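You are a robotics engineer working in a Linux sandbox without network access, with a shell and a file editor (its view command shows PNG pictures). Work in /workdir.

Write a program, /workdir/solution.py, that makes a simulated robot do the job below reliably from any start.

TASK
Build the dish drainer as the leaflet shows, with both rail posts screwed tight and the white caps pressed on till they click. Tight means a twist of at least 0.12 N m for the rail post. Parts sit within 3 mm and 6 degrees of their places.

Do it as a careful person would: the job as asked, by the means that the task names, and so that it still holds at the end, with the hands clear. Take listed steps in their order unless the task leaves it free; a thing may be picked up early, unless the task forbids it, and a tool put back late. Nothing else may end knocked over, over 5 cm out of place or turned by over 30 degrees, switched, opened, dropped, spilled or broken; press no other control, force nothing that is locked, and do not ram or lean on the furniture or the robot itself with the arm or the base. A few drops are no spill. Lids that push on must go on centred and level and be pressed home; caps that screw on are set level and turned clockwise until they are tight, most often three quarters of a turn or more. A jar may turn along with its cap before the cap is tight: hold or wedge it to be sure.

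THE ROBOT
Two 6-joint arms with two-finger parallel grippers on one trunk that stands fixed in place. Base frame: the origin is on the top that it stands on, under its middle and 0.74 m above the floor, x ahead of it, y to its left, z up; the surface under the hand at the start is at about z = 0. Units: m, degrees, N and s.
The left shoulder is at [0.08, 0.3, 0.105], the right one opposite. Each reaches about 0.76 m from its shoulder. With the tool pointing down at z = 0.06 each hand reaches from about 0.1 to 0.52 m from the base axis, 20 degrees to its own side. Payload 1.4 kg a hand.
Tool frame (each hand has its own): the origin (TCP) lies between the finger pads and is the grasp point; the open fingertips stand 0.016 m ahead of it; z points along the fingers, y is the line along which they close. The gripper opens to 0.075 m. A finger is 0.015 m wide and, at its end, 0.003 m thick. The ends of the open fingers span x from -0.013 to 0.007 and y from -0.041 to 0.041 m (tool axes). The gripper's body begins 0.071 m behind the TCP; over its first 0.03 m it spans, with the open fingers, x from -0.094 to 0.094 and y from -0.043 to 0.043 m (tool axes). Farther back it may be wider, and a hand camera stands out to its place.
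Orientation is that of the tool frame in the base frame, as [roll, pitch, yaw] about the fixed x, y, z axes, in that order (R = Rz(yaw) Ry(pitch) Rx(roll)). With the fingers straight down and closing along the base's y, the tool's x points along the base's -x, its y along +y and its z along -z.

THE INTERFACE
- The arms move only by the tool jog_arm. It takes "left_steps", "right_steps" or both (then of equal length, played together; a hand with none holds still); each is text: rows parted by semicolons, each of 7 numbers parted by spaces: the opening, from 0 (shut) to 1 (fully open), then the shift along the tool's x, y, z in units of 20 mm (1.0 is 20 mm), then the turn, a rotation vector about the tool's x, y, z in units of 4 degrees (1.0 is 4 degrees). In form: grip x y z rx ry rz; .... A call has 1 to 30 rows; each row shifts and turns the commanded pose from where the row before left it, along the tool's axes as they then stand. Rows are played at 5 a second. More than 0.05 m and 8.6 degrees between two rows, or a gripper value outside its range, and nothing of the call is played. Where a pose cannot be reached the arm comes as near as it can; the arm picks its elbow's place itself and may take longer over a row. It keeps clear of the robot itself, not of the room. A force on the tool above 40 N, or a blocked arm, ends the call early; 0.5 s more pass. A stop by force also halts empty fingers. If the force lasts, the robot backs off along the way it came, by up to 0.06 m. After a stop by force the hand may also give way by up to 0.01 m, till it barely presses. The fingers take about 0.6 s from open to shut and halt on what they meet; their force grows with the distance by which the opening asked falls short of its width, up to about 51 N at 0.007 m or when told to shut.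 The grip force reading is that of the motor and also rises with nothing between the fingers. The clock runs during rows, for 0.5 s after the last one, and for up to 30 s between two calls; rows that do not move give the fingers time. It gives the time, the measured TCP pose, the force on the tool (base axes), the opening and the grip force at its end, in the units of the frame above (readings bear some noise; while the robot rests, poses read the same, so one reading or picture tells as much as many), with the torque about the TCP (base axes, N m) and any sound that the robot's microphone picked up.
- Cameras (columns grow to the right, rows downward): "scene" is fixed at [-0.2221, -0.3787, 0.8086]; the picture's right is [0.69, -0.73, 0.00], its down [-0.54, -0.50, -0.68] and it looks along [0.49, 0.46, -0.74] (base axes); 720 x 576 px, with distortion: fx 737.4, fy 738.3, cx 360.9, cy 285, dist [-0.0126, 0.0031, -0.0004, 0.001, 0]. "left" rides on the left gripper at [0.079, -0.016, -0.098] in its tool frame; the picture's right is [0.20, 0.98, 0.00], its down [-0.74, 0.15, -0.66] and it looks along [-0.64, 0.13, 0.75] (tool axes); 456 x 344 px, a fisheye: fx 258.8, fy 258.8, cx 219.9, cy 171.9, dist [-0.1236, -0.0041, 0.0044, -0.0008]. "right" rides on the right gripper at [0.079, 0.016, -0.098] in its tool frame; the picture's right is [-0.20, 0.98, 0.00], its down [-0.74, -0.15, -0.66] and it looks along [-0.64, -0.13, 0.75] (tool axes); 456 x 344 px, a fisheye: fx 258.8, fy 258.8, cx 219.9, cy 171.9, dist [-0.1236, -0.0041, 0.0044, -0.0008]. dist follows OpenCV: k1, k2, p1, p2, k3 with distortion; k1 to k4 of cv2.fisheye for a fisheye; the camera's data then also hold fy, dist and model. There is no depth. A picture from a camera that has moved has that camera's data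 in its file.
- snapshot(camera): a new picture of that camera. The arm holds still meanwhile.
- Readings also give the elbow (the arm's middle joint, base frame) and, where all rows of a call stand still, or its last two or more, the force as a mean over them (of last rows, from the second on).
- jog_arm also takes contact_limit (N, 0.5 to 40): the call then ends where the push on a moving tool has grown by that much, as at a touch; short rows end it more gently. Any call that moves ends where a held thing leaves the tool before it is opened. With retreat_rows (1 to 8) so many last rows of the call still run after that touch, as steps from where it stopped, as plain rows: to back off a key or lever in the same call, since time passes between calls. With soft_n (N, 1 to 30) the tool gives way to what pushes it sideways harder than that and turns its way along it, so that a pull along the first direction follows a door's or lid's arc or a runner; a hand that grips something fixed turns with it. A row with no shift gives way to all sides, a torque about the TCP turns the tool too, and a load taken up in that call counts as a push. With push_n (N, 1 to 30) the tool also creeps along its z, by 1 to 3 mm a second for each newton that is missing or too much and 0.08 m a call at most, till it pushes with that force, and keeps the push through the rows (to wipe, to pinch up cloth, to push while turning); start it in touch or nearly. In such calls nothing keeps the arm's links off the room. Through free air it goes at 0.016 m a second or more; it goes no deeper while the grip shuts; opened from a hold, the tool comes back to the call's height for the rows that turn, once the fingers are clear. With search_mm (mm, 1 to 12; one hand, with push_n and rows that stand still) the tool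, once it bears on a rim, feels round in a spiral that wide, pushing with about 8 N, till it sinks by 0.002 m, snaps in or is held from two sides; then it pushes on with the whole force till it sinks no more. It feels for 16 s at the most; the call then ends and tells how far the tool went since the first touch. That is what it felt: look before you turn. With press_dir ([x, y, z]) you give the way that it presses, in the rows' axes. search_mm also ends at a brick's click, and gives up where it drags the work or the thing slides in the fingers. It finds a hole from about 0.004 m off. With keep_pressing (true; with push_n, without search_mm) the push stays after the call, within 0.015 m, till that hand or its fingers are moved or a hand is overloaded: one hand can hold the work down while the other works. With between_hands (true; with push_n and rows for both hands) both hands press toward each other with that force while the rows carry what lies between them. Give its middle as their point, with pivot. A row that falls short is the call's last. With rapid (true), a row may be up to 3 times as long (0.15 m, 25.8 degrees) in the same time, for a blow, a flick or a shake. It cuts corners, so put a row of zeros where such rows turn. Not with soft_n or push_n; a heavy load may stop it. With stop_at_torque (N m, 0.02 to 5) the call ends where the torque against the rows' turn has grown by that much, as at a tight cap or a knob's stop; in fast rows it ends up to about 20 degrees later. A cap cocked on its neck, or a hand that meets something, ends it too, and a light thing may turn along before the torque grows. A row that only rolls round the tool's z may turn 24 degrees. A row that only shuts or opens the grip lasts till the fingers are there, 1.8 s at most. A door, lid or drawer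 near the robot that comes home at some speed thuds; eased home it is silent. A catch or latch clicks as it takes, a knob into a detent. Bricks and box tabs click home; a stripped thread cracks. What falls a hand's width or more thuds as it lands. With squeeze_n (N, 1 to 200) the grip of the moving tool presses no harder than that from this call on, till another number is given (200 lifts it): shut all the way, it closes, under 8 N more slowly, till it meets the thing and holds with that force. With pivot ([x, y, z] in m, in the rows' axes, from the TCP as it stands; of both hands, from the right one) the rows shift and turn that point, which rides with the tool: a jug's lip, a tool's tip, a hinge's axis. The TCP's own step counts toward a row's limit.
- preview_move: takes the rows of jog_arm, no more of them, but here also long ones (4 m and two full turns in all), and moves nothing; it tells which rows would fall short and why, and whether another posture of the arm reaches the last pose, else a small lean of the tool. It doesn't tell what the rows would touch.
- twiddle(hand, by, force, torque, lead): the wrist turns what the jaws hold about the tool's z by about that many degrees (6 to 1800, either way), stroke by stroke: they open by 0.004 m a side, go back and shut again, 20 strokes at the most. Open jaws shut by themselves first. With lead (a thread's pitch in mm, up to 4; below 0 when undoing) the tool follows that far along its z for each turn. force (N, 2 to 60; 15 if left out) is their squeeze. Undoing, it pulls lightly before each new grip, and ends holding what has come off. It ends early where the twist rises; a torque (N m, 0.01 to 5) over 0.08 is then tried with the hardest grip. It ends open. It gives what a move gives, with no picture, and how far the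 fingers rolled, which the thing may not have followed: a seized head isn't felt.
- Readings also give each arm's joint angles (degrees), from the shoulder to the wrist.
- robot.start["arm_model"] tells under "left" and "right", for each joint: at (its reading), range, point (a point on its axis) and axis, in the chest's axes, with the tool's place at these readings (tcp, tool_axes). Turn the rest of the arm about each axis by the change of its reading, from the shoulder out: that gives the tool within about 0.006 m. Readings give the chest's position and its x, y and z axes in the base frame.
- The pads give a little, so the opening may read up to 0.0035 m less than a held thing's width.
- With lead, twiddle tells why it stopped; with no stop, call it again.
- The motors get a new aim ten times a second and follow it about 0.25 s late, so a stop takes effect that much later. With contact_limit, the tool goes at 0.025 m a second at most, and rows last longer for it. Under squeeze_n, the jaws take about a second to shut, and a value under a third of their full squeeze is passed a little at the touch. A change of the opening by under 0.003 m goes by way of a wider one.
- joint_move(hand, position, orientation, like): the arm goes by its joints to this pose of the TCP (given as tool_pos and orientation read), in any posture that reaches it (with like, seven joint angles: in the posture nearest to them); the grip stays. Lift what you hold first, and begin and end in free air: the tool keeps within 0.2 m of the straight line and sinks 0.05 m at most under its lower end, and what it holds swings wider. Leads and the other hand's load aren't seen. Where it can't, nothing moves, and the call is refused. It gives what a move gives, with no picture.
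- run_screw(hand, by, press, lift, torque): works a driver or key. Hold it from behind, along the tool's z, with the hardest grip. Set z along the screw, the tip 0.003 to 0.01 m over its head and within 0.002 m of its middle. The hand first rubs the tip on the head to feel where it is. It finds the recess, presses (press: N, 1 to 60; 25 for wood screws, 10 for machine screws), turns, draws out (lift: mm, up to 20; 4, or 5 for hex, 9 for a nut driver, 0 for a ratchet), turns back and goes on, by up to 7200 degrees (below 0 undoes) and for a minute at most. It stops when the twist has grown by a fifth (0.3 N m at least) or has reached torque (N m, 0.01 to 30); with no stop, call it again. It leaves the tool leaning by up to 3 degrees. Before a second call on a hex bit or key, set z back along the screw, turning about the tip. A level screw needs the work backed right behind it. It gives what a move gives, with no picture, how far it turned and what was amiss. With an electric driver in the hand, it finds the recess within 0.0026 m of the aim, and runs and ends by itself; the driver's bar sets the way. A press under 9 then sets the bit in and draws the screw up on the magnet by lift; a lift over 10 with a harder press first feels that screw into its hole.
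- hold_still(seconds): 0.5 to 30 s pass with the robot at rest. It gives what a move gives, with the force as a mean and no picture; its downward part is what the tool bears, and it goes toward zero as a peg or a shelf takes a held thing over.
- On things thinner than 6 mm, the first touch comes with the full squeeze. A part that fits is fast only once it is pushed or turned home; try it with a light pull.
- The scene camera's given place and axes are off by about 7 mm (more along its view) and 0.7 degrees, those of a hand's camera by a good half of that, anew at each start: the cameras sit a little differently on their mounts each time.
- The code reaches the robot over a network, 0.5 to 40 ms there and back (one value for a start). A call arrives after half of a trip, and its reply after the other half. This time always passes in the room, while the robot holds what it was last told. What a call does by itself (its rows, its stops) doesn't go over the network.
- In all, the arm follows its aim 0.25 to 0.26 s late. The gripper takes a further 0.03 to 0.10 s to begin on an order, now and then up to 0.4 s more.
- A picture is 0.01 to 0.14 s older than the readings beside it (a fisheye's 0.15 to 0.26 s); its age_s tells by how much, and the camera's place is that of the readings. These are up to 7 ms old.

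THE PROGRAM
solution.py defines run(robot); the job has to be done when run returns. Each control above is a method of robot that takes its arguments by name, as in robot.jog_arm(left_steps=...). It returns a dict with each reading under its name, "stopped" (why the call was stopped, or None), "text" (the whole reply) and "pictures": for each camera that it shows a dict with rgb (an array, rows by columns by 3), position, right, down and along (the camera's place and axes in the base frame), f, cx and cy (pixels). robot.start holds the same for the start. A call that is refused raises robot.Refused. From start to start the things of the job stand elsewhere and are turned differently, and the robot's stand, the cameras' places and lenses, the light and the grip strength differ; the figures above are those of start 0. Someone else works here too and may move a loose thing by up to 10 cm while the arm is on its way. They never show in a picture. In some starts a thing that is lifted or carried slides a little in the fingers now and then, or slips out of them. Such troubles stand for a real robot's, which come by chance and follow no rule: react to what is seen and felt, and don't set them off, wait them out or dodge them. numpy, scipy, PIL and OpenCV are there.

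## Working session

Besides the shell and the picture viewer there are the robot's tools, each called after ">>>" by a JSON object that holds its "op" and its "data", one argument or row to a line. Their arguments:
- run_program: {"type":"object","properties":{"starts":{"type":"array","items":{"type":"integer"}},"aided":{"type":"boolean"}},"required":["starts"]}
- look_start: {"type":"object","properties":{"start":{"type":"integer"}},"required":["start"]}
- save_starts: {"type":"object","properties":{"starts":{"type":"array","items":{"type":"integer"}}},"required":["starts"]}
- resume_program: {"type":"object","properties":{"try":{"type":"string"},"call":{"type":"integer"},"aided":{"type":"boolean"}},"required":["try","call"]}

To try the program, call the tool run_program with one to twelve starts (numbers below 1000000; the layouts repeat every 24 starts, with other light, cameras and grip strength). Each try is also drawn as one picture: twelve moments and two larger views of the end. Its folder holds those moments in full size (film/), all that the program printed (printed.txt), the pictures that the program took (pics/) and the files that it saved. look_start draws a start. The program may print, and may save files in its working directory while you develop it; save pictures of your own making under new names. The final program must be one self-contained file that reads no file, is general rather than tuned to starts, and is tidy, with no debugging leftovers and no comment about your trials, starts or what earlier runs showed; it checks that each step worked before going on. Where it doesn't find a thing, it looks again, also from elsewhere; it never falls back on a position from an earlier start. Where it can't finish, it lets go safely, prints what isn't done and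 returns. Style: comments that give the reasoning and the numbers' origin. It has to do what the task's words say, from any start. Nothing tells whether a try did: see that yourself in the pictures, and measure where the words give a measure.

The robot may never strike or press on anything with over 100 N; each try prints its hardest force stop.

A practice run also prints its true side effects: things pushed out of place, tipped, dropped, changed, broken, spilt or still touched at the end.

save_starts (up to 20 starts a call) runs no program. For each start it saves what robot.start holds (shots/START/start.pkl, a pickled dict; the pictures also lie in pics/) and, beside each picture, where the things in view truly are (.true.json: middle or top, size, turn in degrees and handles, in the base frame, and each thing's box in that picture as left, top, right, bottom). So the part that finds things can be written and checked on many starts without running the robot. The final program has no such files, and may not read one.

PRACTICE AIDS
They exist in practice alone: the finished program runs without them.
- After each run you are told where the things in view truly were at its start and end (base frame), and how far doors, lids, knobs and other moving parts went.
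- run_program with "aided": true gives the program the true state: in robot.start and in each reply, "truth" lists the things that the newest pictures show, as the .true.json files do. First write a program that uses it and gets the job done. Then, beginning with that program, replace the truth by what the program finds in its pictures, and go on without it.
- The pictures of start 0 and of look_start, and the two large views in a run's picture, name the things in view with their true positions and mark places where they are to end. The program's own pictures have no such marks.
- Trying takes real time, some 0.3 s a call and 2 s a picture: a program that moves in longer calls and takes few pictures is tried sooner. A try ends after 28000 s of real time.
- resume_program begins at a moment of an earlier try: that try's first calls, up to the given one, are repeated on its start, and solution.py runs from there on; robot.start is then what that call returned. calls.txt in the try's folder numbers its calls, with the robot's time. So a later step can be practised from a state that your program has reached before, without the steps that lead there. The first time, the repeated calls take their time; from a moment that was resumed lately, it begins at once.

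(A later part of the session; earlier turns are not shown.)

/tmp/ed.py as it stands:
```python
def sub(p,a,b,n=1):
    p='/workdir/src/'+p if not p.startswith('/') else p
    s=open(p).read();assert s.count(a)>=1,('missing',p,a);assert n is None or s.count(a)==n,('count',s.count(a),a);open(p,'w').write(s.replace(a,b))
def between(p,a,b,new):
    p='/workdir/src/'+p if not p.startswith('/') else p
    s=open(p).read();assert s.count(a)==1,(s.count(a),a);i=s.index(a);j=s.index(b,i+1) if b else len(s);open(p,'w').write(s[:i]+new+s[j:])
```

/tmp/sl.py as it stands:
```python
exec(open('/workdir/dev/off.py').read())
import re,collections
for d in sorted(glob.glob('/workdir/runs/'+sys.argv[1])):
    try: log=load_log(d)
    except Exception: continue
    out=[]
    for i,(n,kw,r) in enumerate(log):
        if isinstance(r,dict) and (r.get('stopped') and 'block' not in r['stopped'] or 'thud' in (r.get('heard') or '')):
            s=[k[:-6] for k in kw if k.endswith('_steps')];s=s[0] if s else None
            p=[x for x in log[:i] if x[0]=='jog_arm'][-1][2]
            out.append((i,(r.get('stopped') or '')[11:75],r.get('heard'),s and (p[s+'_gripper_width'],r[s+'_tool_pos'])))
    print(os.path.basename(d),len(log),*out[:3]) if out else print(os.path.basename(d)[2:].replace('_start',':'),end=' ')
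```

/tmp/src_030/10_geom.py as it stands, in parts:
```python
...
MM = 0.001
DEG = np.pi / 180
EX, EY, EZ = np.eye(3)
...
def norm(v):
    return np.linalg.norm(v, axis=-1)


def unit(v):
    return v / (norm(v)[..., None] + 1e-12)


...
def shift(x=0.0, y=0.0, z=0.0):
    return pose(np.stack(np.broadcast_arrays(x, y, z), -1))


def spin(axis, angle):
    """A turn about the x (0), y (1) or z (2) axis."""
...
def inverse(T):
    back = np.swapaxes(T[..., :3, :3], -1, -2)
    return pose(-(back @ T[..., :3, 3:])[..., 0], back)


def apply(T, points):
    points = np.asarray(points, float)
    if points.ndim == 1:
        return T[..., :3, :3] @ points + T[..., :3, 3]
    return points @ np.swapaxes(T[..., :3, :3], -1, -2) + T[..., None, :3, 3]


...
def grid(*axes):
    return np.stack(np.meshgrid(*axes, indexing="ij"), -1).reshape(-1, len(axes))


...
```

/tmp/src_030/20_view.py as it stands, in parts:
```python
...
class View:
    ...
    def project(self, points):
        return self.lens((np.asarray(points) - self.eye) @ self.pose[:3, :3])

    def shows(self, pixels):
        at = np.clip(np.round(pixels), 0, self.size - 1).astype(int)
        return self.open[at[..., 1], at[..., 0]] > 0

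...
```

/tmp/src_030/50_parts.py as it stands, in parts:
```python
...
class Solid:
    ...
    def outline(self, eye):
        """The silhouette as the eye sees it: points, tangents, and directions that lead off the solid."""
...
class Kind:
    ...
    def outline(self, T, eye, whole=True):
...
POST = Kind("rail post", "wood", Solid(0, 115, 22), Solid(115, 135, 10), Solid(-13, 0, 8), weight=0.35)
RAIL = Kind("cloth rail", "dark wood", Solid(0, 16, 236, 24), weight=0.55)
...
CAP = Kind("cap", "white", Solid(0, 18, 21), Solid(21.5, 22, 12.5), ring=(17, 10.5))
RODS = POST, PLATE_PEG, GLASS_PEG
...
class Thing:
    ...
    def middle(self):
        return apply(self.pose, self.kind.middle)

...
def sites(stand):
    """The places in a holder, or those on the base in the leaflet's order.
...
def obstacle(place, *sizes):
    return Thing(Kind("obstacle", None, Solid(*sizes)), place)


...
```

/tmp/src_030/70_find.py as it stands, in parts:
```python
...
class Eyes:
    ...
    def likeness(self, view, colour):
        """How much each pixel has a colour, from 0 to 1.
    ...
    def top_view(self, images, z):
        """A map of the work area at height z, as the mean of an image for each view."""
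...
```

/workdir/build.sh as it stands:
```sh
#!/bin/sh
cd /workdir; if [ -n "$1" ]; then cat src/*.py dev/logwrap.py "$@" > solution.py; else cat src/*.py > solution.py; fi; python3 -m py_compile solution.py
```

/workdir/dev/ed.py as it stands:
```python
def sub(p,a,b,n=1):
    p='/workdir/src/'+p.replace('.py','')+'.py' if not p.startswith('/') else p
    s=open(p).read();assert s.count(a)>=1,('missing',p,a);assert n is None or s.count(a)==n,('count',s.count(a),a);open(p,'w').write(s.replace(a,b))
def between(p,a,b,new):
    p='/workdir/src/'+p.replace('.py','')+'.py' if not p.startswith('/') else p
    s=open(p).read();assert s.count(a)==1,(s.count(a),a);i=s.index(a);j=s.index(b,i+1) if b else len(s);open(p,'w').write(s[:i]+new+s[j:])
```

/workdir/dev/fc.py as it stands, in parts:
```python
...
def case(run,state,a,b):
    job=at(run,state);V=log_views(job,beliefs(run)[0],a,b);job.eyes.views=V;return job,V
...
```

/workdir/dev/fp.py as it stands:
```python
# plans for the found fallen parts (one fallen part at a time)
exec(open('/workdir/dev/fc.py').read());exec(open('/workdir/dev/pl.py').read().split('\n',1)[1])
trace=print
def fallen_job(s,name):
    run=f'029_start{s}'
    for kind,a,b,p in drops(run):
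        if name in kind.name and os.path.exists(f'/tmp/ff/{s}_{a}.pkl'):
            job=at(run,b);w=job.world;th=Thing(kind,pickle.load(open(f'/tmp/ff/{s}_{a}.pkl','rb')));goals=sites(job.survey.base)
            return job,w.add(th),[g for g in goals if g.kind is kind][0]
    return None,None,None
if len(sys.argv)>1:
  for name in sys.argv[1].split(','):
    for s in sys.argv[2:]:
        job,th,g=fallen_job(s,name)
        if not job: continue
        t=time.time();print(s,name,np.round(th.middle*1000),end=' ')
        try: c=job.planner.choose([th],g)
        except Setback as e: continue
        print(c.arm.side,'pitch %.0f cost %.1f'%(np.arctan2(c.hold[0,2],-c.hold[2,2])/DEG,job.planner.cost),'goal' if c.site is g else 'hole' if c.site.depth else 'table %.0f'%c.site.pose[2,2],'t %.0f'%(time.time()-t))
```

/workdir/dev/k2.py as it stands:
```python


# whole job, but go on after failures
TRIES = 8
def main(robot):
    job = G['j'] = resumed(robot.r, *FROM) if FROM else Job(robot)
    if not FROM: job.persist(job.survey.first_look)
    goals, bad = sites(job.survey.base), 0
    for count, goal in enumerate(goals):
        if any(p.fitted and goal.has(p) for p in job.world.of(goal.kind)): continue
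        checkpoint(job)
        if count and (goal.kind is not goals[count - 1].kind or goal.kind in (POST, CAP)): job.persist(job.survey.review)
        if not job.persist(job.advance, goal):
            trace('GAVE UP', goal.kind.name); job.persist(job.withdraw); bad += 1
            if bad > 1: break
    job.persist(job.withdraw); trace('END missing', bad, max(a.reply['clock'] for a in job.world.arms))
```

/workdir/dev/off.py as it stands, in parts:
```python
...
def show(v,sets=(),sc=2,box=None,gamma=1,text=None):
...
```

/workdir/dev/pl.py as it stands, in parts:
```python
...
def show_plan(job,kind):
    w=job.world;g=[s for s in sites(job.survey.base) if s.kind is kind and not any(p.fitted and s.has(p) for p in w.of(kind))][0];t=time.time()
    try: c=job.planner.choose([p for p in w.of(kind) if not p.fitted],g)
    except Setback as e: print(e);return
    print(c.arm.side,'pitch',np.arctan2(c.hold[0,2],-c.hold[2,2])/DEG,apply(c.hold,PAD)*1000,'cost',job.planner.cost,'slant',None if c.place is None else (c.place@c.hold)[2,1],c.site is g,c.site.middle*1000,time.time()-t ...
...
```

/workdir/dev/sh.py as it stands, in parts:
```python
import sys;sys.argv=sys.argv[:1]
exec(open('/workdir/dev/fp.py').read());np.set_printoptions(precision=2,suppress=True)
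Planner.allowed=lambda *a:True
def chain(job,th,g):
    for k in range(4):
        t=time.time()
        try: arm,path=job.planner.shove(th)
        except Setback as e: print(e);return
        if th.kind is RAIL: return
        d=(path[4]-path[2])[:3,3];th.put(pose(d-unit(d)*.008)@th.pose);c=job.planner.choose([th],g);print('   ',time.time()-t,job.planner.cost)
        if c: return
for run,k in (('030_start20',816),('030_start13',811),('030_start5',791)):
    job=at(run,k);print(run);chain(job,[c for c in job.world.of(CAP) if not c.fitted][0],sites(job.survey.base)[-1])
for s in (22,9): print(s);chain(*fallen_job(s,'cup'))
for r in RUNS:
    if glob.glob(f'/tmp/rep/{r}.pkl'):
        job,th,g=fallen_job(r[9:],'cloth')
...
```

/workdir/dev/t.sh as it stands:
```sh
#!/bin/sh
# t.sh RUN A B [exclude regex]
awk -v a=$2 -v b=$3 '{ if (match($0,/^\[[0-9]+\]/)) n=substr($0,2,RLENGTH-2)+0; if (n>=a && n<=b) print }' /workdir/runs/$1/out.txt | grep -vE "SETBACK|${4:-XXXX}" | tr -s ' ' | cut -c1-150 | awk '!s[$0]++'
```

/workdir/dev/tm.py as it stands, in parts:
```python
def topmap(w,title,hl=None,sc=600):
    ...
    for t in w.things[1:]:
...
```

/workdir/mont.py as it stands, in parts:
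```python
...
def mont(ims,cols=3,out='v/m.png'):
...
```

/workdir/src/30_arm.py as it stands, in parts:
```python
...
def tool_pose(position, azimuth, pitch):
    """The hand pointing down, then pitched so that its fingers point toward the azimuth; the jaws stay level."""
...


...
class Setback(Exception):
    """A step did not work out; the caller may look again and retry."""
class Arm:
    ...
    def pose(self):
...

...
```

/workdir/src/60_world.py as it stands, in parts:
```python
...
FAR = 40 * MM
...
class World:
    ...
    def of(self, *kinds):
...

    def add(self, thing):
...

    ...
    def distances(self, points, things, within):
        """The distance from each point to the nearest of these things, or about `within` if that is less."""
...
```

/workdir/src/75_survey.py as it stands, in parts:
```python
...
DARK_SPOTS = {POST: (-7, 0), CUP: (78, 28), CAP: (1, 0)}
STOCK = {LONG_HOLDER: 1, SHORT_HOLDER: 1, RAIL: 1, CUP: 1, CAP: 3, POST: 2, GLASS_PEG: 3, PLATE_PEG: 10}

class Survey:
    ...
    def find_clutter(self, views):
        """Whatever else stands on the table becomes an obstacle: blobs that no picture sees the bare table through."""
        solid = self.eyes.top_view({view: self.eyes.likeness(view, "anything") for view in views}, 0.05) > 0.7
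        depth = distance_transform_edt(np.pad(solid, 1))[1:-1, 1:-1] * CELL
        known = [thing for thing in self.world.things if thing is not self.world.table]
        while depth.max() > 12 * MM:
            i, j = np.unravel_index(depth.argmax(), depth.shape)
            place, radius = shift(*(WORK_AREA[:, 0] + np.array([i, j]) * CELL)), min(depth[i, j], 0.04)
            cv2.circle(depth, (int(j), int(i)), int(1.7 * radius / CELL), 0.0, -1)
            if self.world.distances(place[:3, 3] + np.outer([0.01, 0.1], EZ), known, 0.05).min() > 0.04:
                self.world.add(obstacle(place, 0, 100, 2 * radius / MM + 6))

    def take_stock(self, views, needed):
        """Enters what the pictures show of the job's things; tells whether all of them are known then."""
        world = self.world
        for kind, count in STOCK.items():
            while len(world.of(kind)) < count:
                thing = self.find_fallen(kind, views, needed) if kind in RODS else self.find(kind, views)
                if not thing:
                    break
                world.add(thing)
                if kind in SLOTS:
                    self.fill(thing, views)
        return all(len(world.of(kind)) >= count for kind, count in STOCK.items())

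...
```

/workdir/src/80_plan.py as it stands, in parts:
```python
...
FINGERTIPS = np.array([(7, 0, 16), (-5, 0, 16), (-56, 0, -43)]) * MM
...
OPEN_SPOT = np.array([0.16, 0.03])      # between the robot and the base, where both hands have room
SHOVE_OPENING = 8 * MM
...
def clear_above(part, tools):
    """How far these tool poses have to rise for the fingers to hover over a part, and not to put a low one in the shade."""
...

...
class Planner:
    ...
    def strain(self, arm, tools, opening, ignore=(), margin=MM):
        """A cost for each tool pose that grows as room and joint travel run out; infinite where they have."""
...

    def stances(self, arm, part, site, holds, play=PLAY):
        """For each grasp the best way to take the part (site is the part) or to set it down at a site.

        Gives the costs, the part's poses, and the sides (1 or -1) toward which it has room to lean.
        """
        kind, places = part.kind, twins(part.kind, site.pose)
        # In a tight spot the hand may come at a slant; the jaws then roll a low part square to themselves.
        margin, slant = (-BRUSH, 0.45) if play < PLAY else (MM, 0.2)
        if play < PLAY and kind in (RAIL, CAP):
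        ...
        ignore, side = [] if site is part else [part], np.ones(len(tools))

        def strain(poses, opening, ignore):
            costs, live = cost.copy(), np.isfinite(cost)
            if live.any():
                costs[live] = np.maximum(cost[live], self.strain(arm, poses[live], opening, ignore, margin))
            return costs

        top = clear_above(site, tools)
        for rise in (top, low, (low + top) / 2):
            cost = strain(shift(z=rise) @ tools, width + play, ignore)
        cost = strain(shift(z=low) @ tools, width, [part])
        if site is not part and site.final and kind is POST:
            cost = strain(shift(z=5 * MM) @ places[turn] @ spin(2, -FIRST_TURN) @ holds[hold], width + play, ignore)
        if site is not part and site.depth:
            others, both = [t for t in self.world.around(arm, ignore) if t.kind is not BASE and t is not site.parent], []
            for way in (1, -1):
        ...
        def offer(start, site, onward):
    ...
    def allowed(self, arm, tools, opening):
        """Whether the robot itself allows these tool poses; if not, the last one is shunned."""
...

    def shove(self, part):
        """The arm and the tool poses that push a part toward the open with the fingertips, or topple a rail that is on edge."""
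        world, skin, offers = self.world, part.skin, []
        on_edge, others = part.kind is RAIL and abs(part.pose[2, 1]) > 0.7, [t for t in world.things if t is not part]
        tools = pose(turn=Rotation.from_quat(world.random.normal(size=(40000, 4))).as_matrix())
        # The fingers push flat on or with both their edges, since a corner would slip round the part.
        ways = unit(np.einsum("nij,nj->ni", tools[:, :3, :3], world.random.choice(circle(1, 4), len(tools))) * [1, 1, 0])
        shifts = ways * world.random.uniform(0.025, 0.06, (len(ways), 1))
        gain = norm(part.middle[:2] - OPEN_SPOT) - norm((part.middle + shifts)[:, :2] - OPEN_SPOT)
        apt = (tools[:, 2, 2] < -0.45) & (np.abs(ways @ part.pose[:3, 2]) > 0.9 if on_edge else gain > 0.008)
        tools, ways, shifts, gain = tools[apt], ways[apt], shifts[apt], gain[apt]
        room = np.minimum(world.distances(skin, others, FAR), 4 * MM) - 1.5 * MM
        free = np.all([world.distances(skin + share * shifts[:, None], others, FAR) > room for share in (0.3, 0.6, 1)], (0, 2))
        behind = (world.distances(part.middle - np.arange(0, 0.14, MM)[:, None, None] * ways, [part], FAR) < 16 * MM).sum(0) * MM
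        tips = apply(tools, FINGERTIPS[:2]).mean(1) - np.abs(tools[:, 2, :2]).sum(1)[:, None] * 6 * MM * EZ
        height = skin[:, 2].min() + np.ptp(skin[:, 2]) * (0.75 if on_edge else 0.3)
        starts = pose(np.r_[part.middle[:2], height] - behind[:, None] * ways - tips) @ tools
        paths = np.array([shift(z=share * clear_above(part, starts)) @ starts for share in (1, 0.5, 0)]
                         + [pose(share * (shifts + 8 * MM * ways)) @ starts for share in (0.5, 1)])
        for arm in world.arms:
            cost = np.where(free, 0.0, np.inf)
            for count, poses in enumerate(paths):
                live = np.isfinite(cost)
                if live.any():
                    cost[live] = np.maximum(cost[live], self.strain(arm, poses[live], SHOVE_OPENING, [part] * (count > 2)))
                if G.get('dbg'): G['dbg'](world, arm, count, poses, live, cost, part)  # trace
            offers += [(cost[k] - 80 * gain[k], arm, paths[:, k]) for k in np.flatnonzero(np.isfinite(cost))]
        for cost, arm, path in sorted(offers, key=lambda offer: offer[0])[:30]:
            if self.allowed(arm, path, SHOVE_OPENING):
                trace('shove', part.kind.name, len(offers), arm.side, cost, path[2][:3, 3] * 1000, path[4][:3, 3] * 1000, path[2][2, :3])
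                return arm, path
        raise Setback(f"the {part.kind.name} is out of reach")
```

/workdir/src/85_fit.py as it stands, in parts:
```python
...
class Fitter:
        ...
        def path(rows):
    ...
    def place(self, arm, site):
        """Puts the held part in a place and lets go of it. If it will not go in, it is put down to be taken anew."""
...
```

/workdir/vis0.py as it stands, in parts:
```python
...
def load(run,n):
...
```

View /workdir/v/m.png

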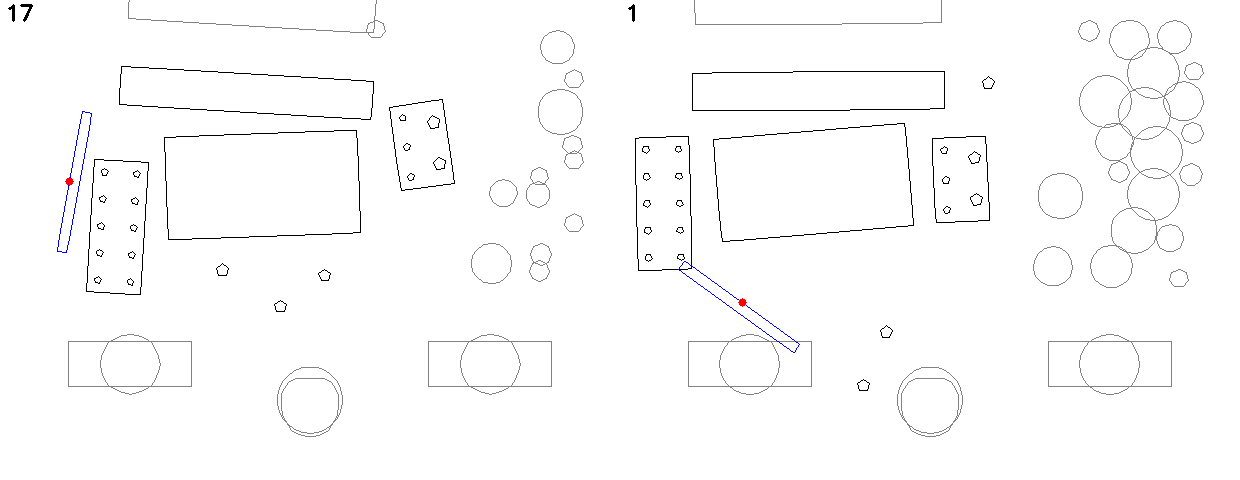

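```bash
cd /workdir && python3 - <<'E'
exec(open('/workdir/dev/fc.py').read())
import json,collections
names=collections.Counter()
for f in glob.glob('shots/*/pics/*.true.json'):
    for t in json.load(open(f))['things']: names[t['name']]+=1
print(names)
ims=[]
for run in ('030_start5','030_start20','030_start13','030_start46','030_start8','030_start17'):
    job,V=case(run,70,0,70);p=np.array([.24,-.36,.02]);w=job.world
    v=min([v for v in V if v.shows(v.project(p[None]))[0]],key=lambda v:norm(v.eye-p)+.2*np.arccos(unit(apply(inverse(v.pose),p))[2]));px=v.project(p[None])[0]
    ims.append(show(v,[np.concatenate([v.project(t.kind.outline(t.pose,v.eye)[0]) for t in w.things[7:] if not t.kind.colour and t.kind.round])],sc=1.3,text=run[9:],gamma=.8))
mont(ims,3)
E
```

```text
Counter({'plate peg': 645, 'glass peg': 195, 'drainer base': 66, 'cloth rail': 66, 'cutlery cup': 66, 'peg cap': 18})Traceback (most recent call last):
  File "<stdin>", line 11, in <module>
ValueError: need at least one array to concatenate
```

View /workdir/v/m.png

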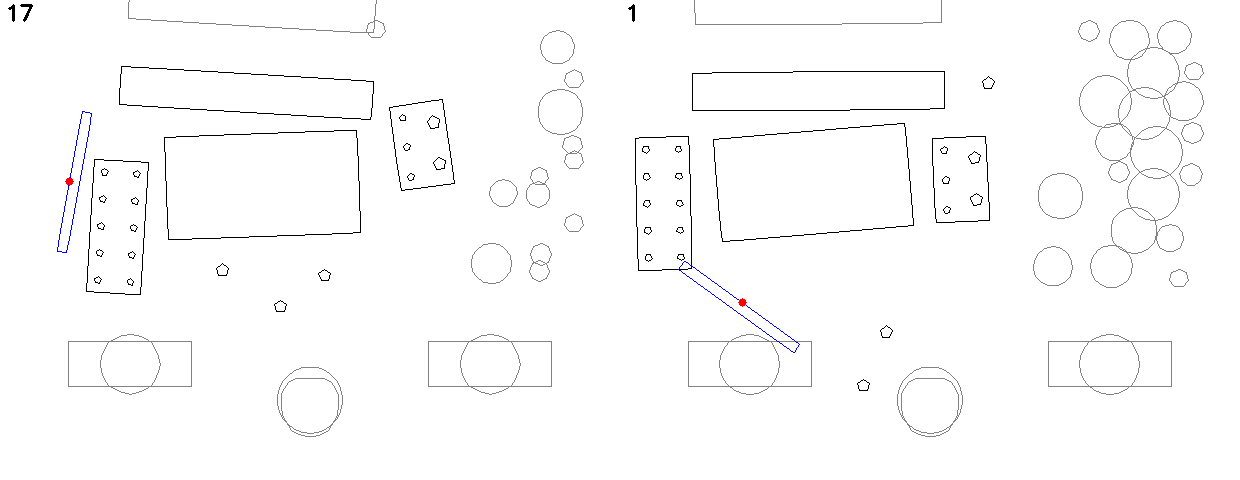

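View /workdir/runs/030_start20/film.png

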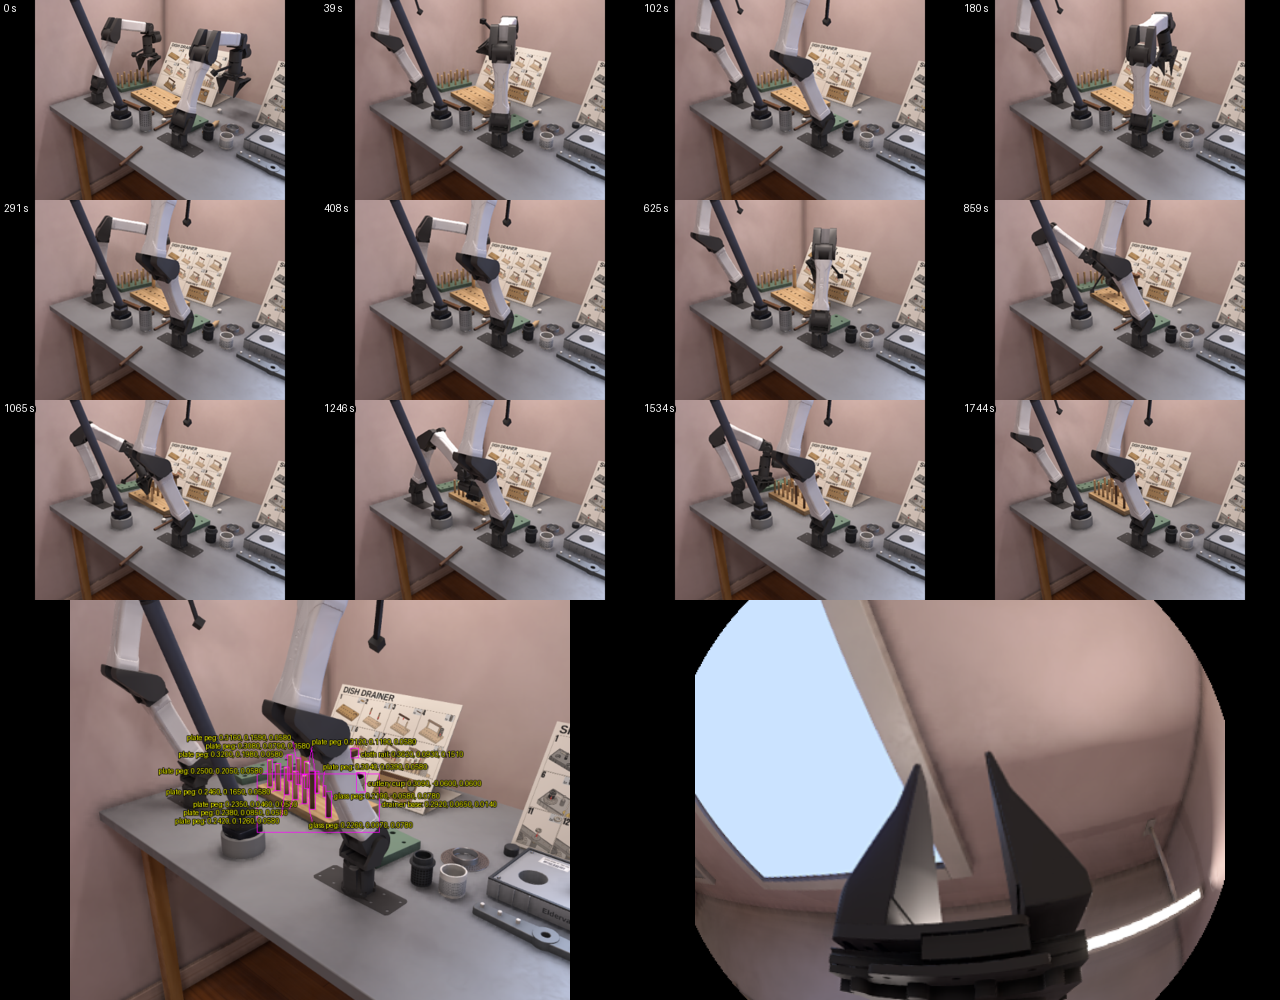

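```bash
cd /workdir && cat > dev/cl.py <<'E'
exec(open('/workdir/dev/fc.py').read())
def first_end(run): return int(re.search(r'\[(\d+)\] leaflet',open(f'runs/{run}/out.txt').read())[1])
def after_first(run): return int(re.search(r'\[(\d+)\] rail post (left|right) pitch',open(f'runs/{run}/out.txt').read())[1])
def clutter_pic(run,job,V,sc=1.3):
    p=np.array([.24,-.36,.02]);w=job.world
    v=min([v for v in V if v.shows(v.project(p[None]))[0]],key=lambda v:norm(v.eye-p)+.4*np.arccos(unit(apply(inverse(v.pose),p))[2]))
    return show(v,[np.concatenate([np.zeros((1,2))]+[v.project(t.kind.outline(t.pose,v.eye)[0]) for t in w.things[7:] if not t.kind.colour and t.kind.round and t.middle[1]>-.41])],sc=sc,text=run[9:],gamma=.8)
E
python3 - <<'E'
exec(open('/workdir/dev/cl.py').read())
ims=[]
for run in ('030_start5','030_start20','030_start13','030_start46','030_start8','030_start17'):
    k=after_first(run);job,V=case(run,k+1,0,k);ims.append(clutter_pic(run,job,V))
mont(ims,3)
E
```

```text
(no output)
```

View /workdir/v/m.png

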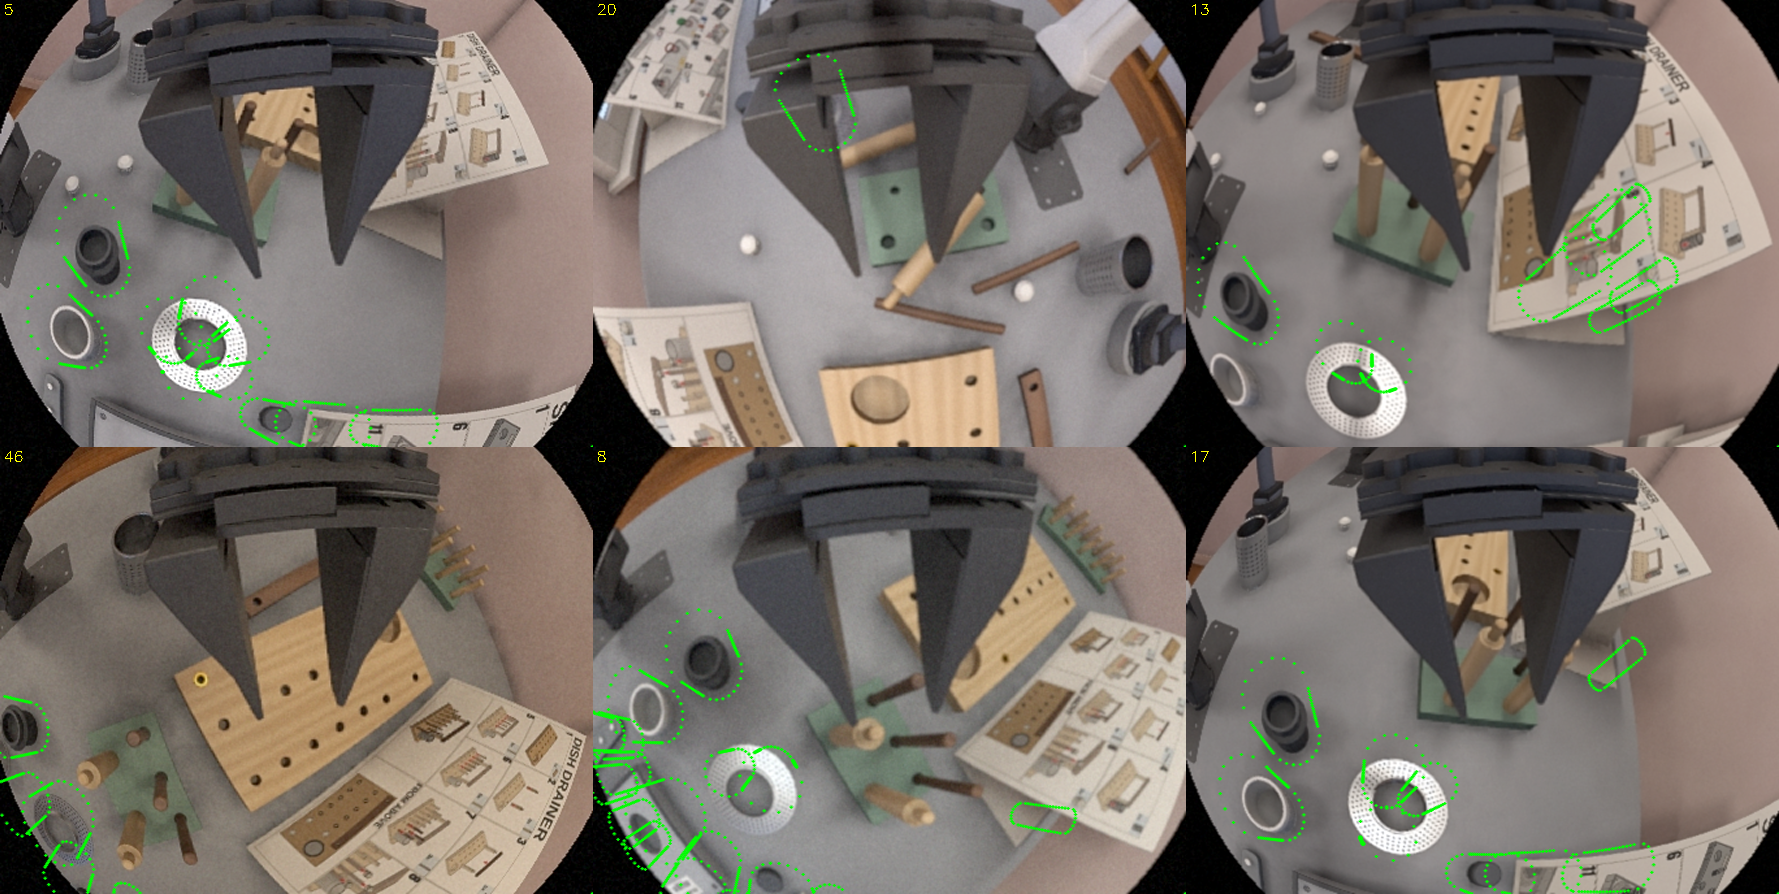

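```bash
cd /workdir && cat > /tmp/a.py <<'E'
exec(open('/workdir/dev/cl.py').read())
ims=[]
for run in ('030_start5','030_start20','030_start13','030_start46'):
    k=after_first(run);job,V=case(run,k+1,0,k);w=job.world;e=job.eyes
    w.things=[t for i,t in enumerate(w.things) if i<7 or t.kind.colour or not t.kind.round]
    im={v:e.likeness(v,'anything') for v in V}
    for z in (.015,.04,.065,.09):
        m=e.top_view(im,z)[::-1,::-1][40:290,200:];c=np.dstack([m,m,m]);c[m>.7]*=[1,.4,.4];c[(m>.55)&(m<=.7)]*=[1,1,.3];ims.append(cv2.resize((np.clip(c,0,1)*255).astype(np.uint8),None,fx=1,fy=1))
mont(ims,8)
E
python3 /tmp/a.py
```

```text
(no output)
```

View /workdir/v/m.png

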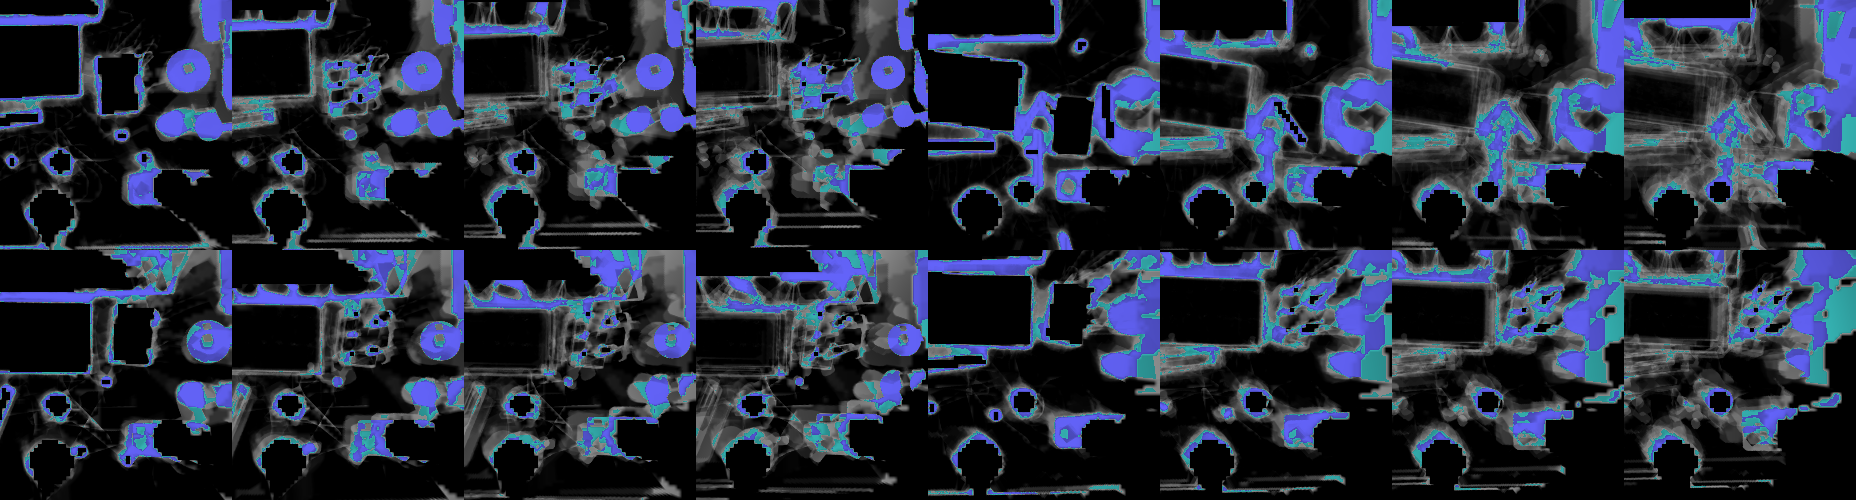

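```bash
cd /workdir && python3 - <<'E'
exec(open('/workdir/dev/ed.py').read())
sub('75_survey',"for view in views}, 0.05) > 0.7","for view in views}, CLUTTER_HEIGHT / 2) > 0.7")
sub('75_survey',"""            if self.world.distances(place[:3, 3] + np.outer([0.01, 0.1], EZ), known, 0.05).min() > 0.04:
                self.world.add(obstacle(place, 0, 100, 2 * radius / MM + 6))""",
"""            # Small blobs close to known things are only the shadows and edges of these.
            gap = self.world.distances(place[:3, 3] + np.outer([0.005, 0.03, 0.06], EZ), known, 0.05).min()
            if gap > max(0.064 - 2 * radius, 0.018):
                self.world.add(obstacle(place, 0, CLUTTER_HEIGHT / MM, 2 * min(radius, gap - 2 * MM) / MM))""")
sub('75_survey',"STOCK = {","CLUTTER_HEIGHT = 60 * MM    # the parts of other jobs that stand within reach measure up to 55 mm in the pictures\nSTOCK = {")
E
./build.sh dev/k2.py; cat > /tmp/a.py <<'E'
exec(open('/workdir/dev/cl.py').read());exec(open('/workdir/dev/tm.py').read())
ims=[]
for run in sorted(os.path.basename(d) for d in glob.glob('runs/030_*')):
    k=after_first(run);job,V=case(run,k+1,0,k);w=job.world;e=job.eyes
    w.things=[t for i,t in enumerate(w.things) if i<7 or t.kind.colour or not t.kind.round]
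    job.survey.find_clutter(V);ims.append(cv2.resize(topmap(w,run[9:]),None,fx=.72,fy=.72,interpolation=cv2.INTER_AREA))
mont(ims,4)
E
python3 /tmp/a.py
```

```text
(no output)
```

View /workdir/v/m.png

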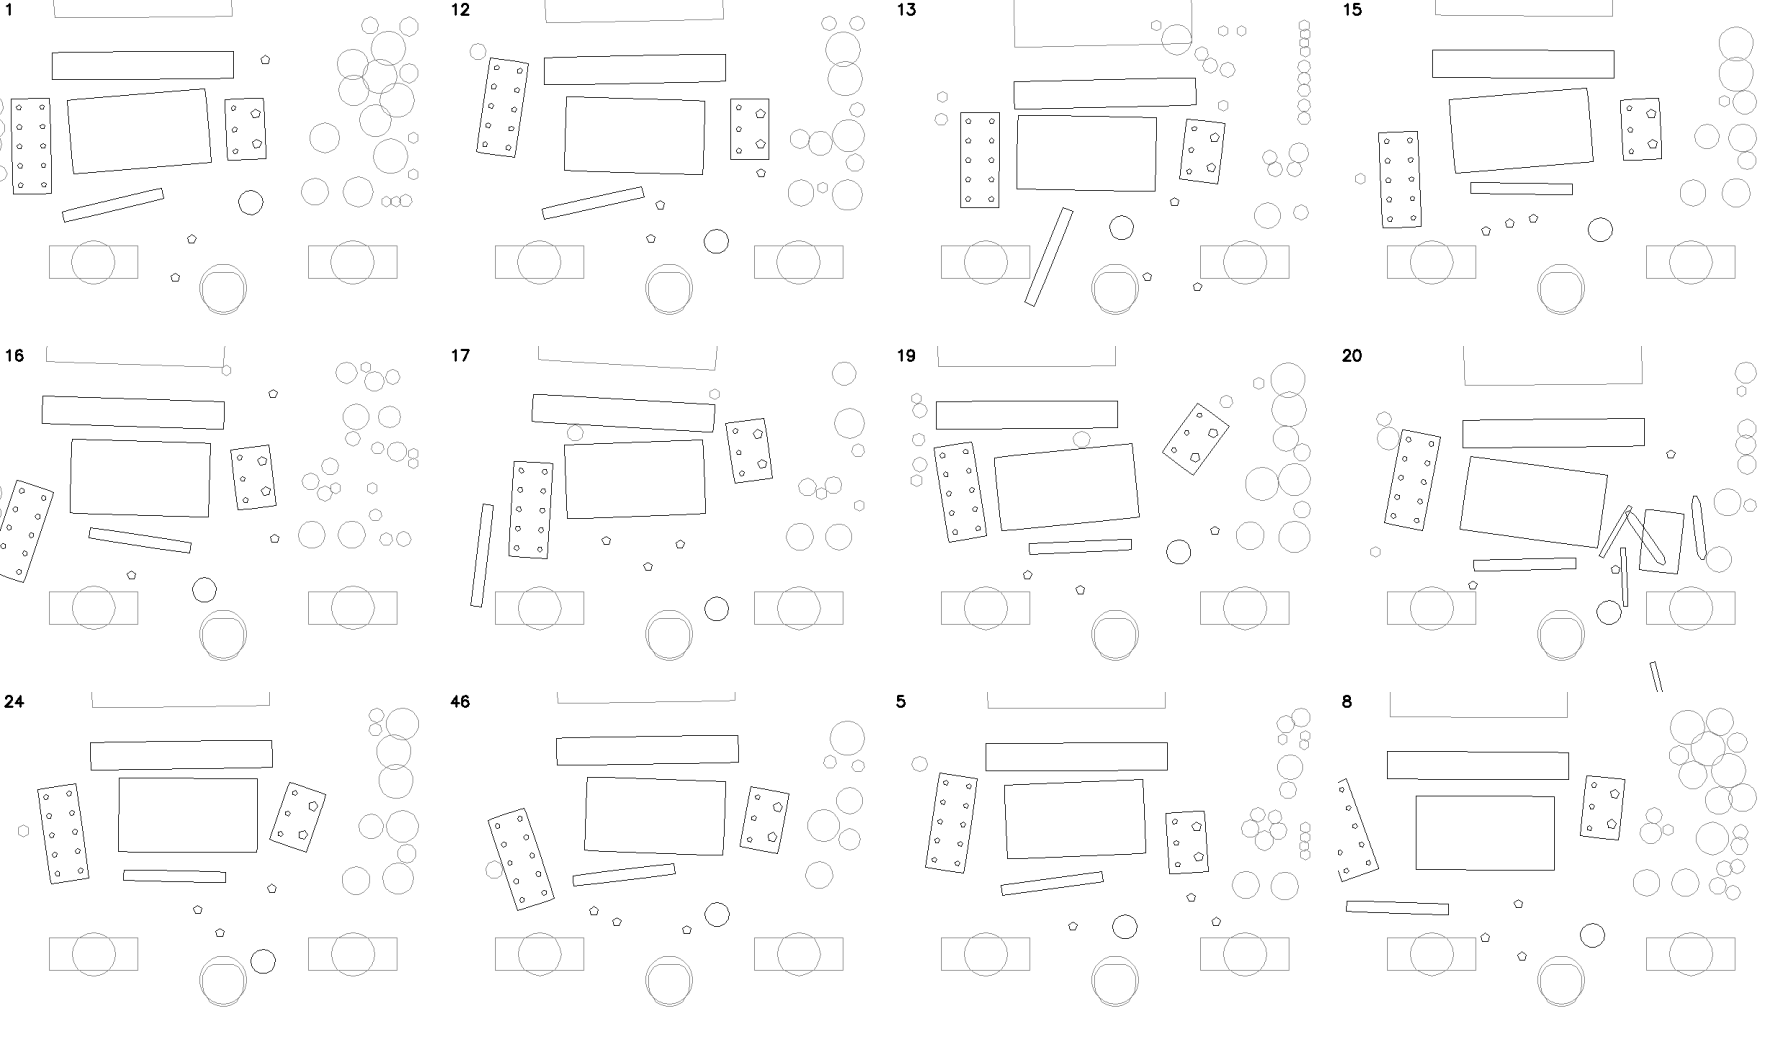

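```bash
cd /workdir && python3 - <<'E'
exec(open('/workdir/dev/ed.py').read())
between('75_survey',"            # Small blobs close to known","    def take_stock",'''            # A blob near a known thing is only its shadow, which is narrow for a rod.
            column = place[:3, 3] + np.outer([0.005, 0.03, 0.06], EZ)
            if self.world.distances(column, bulky, 0.05).min() > 0.04 and self.world.distances(column, rods, 0.05).min() > 0.018:
                self.world.add(obstacle(place, 0, CLUTTER_HEIGHT / MM, 2 * radius / MM))

''')
sub('75_survey',"        known = [thing for thing in self.world.things if thing is not self.world.table]\n","        rods = self.world.of(*RODS)\n        bulky = [thing for thing in self.world.things if thing not in (self.world.table, *rods)]\n")
E
./build.sh dev/k2.py; cat > /tmp/a.py <<'E'
src=open('/workdir/dev/sh.py').read();exec(src[:src.index('for run,k')]);exec(open('/workdir/dev/cl.py').read().split('\n',1)[1])
def reclutter(run,state):
    k=after_first(run);job,V=case(run,k+1,0,k);w=job.world
    keep=lambda:[t for i,t in enumerate(w.things) if i<7 or t.kind.colour or not t.kind.round]
    w.things=keep();n=len(w.things);job.survey.find_clutter(V);new=w.things[n:];job=at(run,state);w.things=keep()+new
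    print([(*map(int,t.middle[:2]*1000),int(t.kind.width*1000)) for t in new if t.middle[1]>-.38]);return job
job=reclutter('030_start5',791);cap=[c for c in job.world.of(CAP) if not c.fitted][0];show_plan(job,CAP);chain(job,cap,sites(job.survey.base)[-1])
k=int(re.findall(r'\[(\d+)\] rail post (?:left|right) pitch',open('runs/030_start20/out.txt').read())[1])
job=reclutter('030_start20',k);show_plan(job,POST)
E
python3 /tmp/a.py; grep "pitch" runs/030_start20/out.txt | head -4
```

```text
[(220, -302, 62), (322, -345, 45), (350, -312, 41), (345, -377, 40), (500, 452, 36), (382, -330, 33), (377, -370, 32)]
right pitch 10.0 [ 0.  0. 10.] cost 15.60832178170483 slant -0.27563475340830956 False [157.79   4.18   9.  ] 2.7984228134155273
the cap is out of reach
[(172, -365, 63), (497, 410, 33), (190, 430, 25)]
right pitch 66.0 [ 0.  0. 67.] cost 13.399493817405189 slant -0.10454735522271415 True [363.06  -9.96  85.5 ] 3.4036014080047607
[102] rail post left pitch 50.00 cost 5.91 [ 219.92 -198.44   33.  ] to [392.06 187.37  85.5 ] t 210.40
[208] rail post right pitch 66.00 cost 18.77 [ 242.71 -323.07   11.  ] to [363.06  -9.96  85.5 ] t 445.20
[313] cloth rail right pitch 42.00 cost 2.52 [163.6   82.59   8.02] to [378.1   82.36 151.  ] t 673.80
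[349] cutlery cup right pitch 26.00 cost 2.49 [  51.82 -112.66   50.1 ] to [315.98 -66.19  60.  ] t 723.40
```

```bash
cd /workdir && python3 - <<'E'
exec(open('/workdir/dev/ed.py').read())
between('80_plan',"    def shove(self","",'''    def shove(self, part):
        """The arm and the tool poses that push a part toward the open with the fingertips, or topple a rail that is on edge."""
        world, skin, others, offers = self.world, part.skin, [t for t in self.world.things if t is not part], []
        on_edge = part.kind is RAIL and abs(part.pose[2, 1]) > 0.7
        room = np.minimum(world.distances(skin, others, FAR), 4 * MM) - 2 * MM
        # The fingers push flat on or with both their edges, since a corner would slip round the part.
        quarter, pitch, slant = grid(range(0, 360, 90), range(-60, 41, 10), range(-50, 51, 10)).T * DEG
        hands = tool_pose(np.zeros(3), quarter, pitch) @ spin(0, slant) @ pose(-FINGERTIPS[:2].mean(0))
        hands = shift(z=6 * MM * np.abs(hands[:, 2, :2]).sum(1)) @ hands
        spots = (apply(part.pose, RAIL.middle + np.outer([0, -0.05, 0.05, -0.1, 0.1], EX)) + 6 * MM * EZ if on_edge
                 else [part.middle - 0.2 * np.ptp(skin[:, 2]) * EZ])
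        for spot, turn, length in product(spots, spin(2, np.arange(0, 360, 12) * DEG), (0.022, 0.05)):
            way = turn[:3, 0]
            gain = norm(spot[:2] - OPEN_SPOT) - norm((spot + length * way)[:2] - OPEN_SPOT)
            swept = world.distances(skin + np.outer([0.3, 0.6, 1], length * way)[:, None], others, FAR)
            if (abs(way @ part.pose[:3, 2]) > 0.95 if on_edge else gain > 0.1 * length) and (swept > room).all():
                behind = (world.distances(spot - np.outer(np.arange(0, 0.14, MM), way), [part], FAR) < 16 * MM).sum() * MM
                starts = pose(spot - behind * way) @ turn @ hands
                paths = np.array([shift(z=share * clear_above(part, starts)) @ starts for share in (1, 0.5, 0)]
                                 + [pose(share * (length + 8 * MM) * way) @ starts for share in (0.5, 1)])
                for arm in world.arms:
                    cost = np.zeros(len(hands))
                    for stage in (2, 4, 0, 1, 3):
                        cost = self.worst(cost, arm, paths[stage], SHOVE_OPENING, [part] * (stage > 2), 0)
                    offers += [(cost[k] - 80 * gain, arm, paths[:, k]) for k in np.flatnonzero(np.isfinite(cost))]
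        for cost, arm, path in sorted(offers, key=lambda offer: offer[0])[:40]:
            if self.allowed(arm, path, SHOVE_OPENING):
                trace('shove', part.kind.name, len(offers), arm.side, cost, path[2][:3, 3] * 1000, path[4][:3, 3] * 1000, path[2][2, :3])
                return arm, path
        raise Setback(f"the {part.kind.name} is out of reach")
''')
between('80_plan',"        def strain(poses, opening, ignore):","        top = clear_above(site","""        def strain(poses, opening, ignore):
            return self.worst(cost, arm, poses, opening, ignore, margin)

""")
sub('80_plan',"    def stances(self",'''    def worst(self, cost, arm, tools, *terms):
        """Each cost raised to the strain of a further tool pose; those that are out of the question are skipped."""
        cost, live = cost.copy(), np.isfinite(cost)
        if live.any():
            cost[live] = np.maximum(cost[live], self.strain(arm, tools[live], *terms))
        return cost

    def stances(self''')
E
./build.sh dev/k2.py; sed -i '$d' /tmp/a.py; python3 /tmp/a.py & python3 dev/sh.py; wait
```

```text
[(220, -302, 62), (322, -345, 45), (350, -312, 41), (345, -377, 40), (500, 452, 36), (382, -330, 33), (377, -370, 32)]
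right pitch 10.0 [ 0.  0. 10.] cost 15.60832178170483 slant -0.27563475340830956 False [157.79   4.18   9.  ] 3.0499396324157715
shove cap 4 right 6.3185410776823066 [ 156.9  -356.4    21.44] [ 160.03 -326.56   21.44] [ 0.   -0.17 -0.98]
    6.4186975955963135 26.25985825480256
030_start20
shove cap 45 right 0.47249729179350863 [126.38 221.48  21.18] [120.32 163.79  21.18] [-0.64  0.49 -0.59]
    1.9144415855407715 3.221157841917095
030_start13
shove cap 170 left -1.1863676906420424 [ 14.62 -95.83  22.52] [ 53.43 -52.73  22.52] [-0.5  -0.43 -0.75]
no plan [inf, inf, inf, inf] [2.4, 3.0]
    1.6028621196746826 inf
shove cap 4 left 0.24038734443206033 [ 51.47 -61.85  22.66] [ 80.47 -11.62  22.66] [-0.34 -0.47 -0.81]
    2.580958843231201 10.13116363969042
030_start5
the cap is out of reach
22
the cutlery cup is out of reach
9
the cutlery cup is out of reach
029_start1 [0.16 0.32 0.03]
the cloth rail is out of reach
029_start17 [0.36 0.39 0.01]
shove cloth rail 57 left 2.0755593621714503 [461.7  343.88  36.12] [458.57 373.72  36.12] [-0.34 -0.16 -0.93]
```

```bash
cd /workdir && python3 - <<'E'
exec(open('/workdir/dev/ed.py').read())
sub('80_plan',"""            gain = norm(spot[:2] - OPEN_SPOT) - norm((spot + length * way)[:2] - OPEN_SPOT)
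""","""            ends = np.r_[spot[:2], 0.055] + np.outer([0, length], way)
            gain, = np.diff(2 * world.distances(ends, others, 0.055) - norm(ends[:, :2] - OPEN_SPOT))
""")
E
./build.sh dev/k2.py; python3 dev/sh.py 2>&1 | head -8; dev/t.sh 030_start46 288 345 'settle|guess|base [0-9]|sight (holder|cut|cap)' | head -50; python3 /tmp/sl.py '030_*'
```

```text
030_start20
shove cap 45 right -0.019916242545072294 [126.38 221.48  21.18] [120.32 163.79  21.18] [-0.64  0.49 -0.59]
    2.009881019592285 3.221157841917095
030_start13
shove cap 185 right -3.6597334736280938 [ -9.45 -85.2   21.28] [ 48.55 -85.2   21.28] [ 0.34 -0.6  -0.72]
    2.52561092376709 4.182390398040863
030_start5
the cap is out of reach
[288] sight cloth rail 0.94 [242.06 105.21 8.09] [-0.69 -0.39] [-0. 0.06]
[290] cloth rail right pitch 26.00 cost 3.55 [242.06 105.21 8.09] to [301.23 1.48 151. ] t 617.20
[293] sight cloth rail 0.86 [243.54 106.56 7.9 ] [1.49 1.34] [-0.01 0.14]
[295] at [0.54 0.19 0.43] tips 0.09 [-0.1 0.1 3.6]
[296] gripped 23.00 54.50
[300] held 0.88 [ 0.12 -0.69 0.09] [ 0. 0.13 -0.48]
[300] offer side -1 (-5, 0) give [0.95 0.37 2.5 ] [5.63 6.43] lever 52.01 K [-0.07 -0.01 0.43]
[304] end [-4.72 0.56 -0.32] [-10.1 -0.24] [3.6 4.47 3.6 ]
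[305] end [ 2.79 -1.27 -4.24] [-9.73 0.39] [-4.03 -1.69 -1.2 ]
[306] end [ 1.33 0.04 -17.42] [0.14 0.67] [2.96 3.04 1.3 ]
[307] pressed 6.00 [ 1.71 -0.03 0.31] [-0.14 -0.4 ] [1.5 2.4 2.7] False
[311] seated 0.83 [0.05 0.01 2.69] [0.22 0.54]
[322] seated 0.89 [0.18 0. 2.07] [0.11 0.44]
Setback: the cloth rail is not seen to sit in its place.
[322] locate cloth rail [301.33 1.26 154. ]
[335] sight cloth rail 0.71 [304.05 2.39 153.96] [1.58 0.85] [ 0. -0.01]
[337] cloth rail left pitch 26.00 cost 2.07 [304.05 2.39 153.96] to [302.47 1.54 151. ] t 709.90
[340] sight cloth rail 0.53 [302.2 7.86 153.99] [-1.58 5.48] [ 0.01 -0.08]
[343] at [-0.7 0.22 -1.77] tips -2.42 [ 2.8 -3.4 2.2]
[344] gripped 23.00 55.10
[345] pressed 6.00 [1.11 6.57 2.28] [-0.19 0.03] [ 1.8 -2.2 6.5] False
0:1 0:12 0:13 0:15 0:16 0:17 0:19 0:20 0:24 0:46 0:5 0:8 
```

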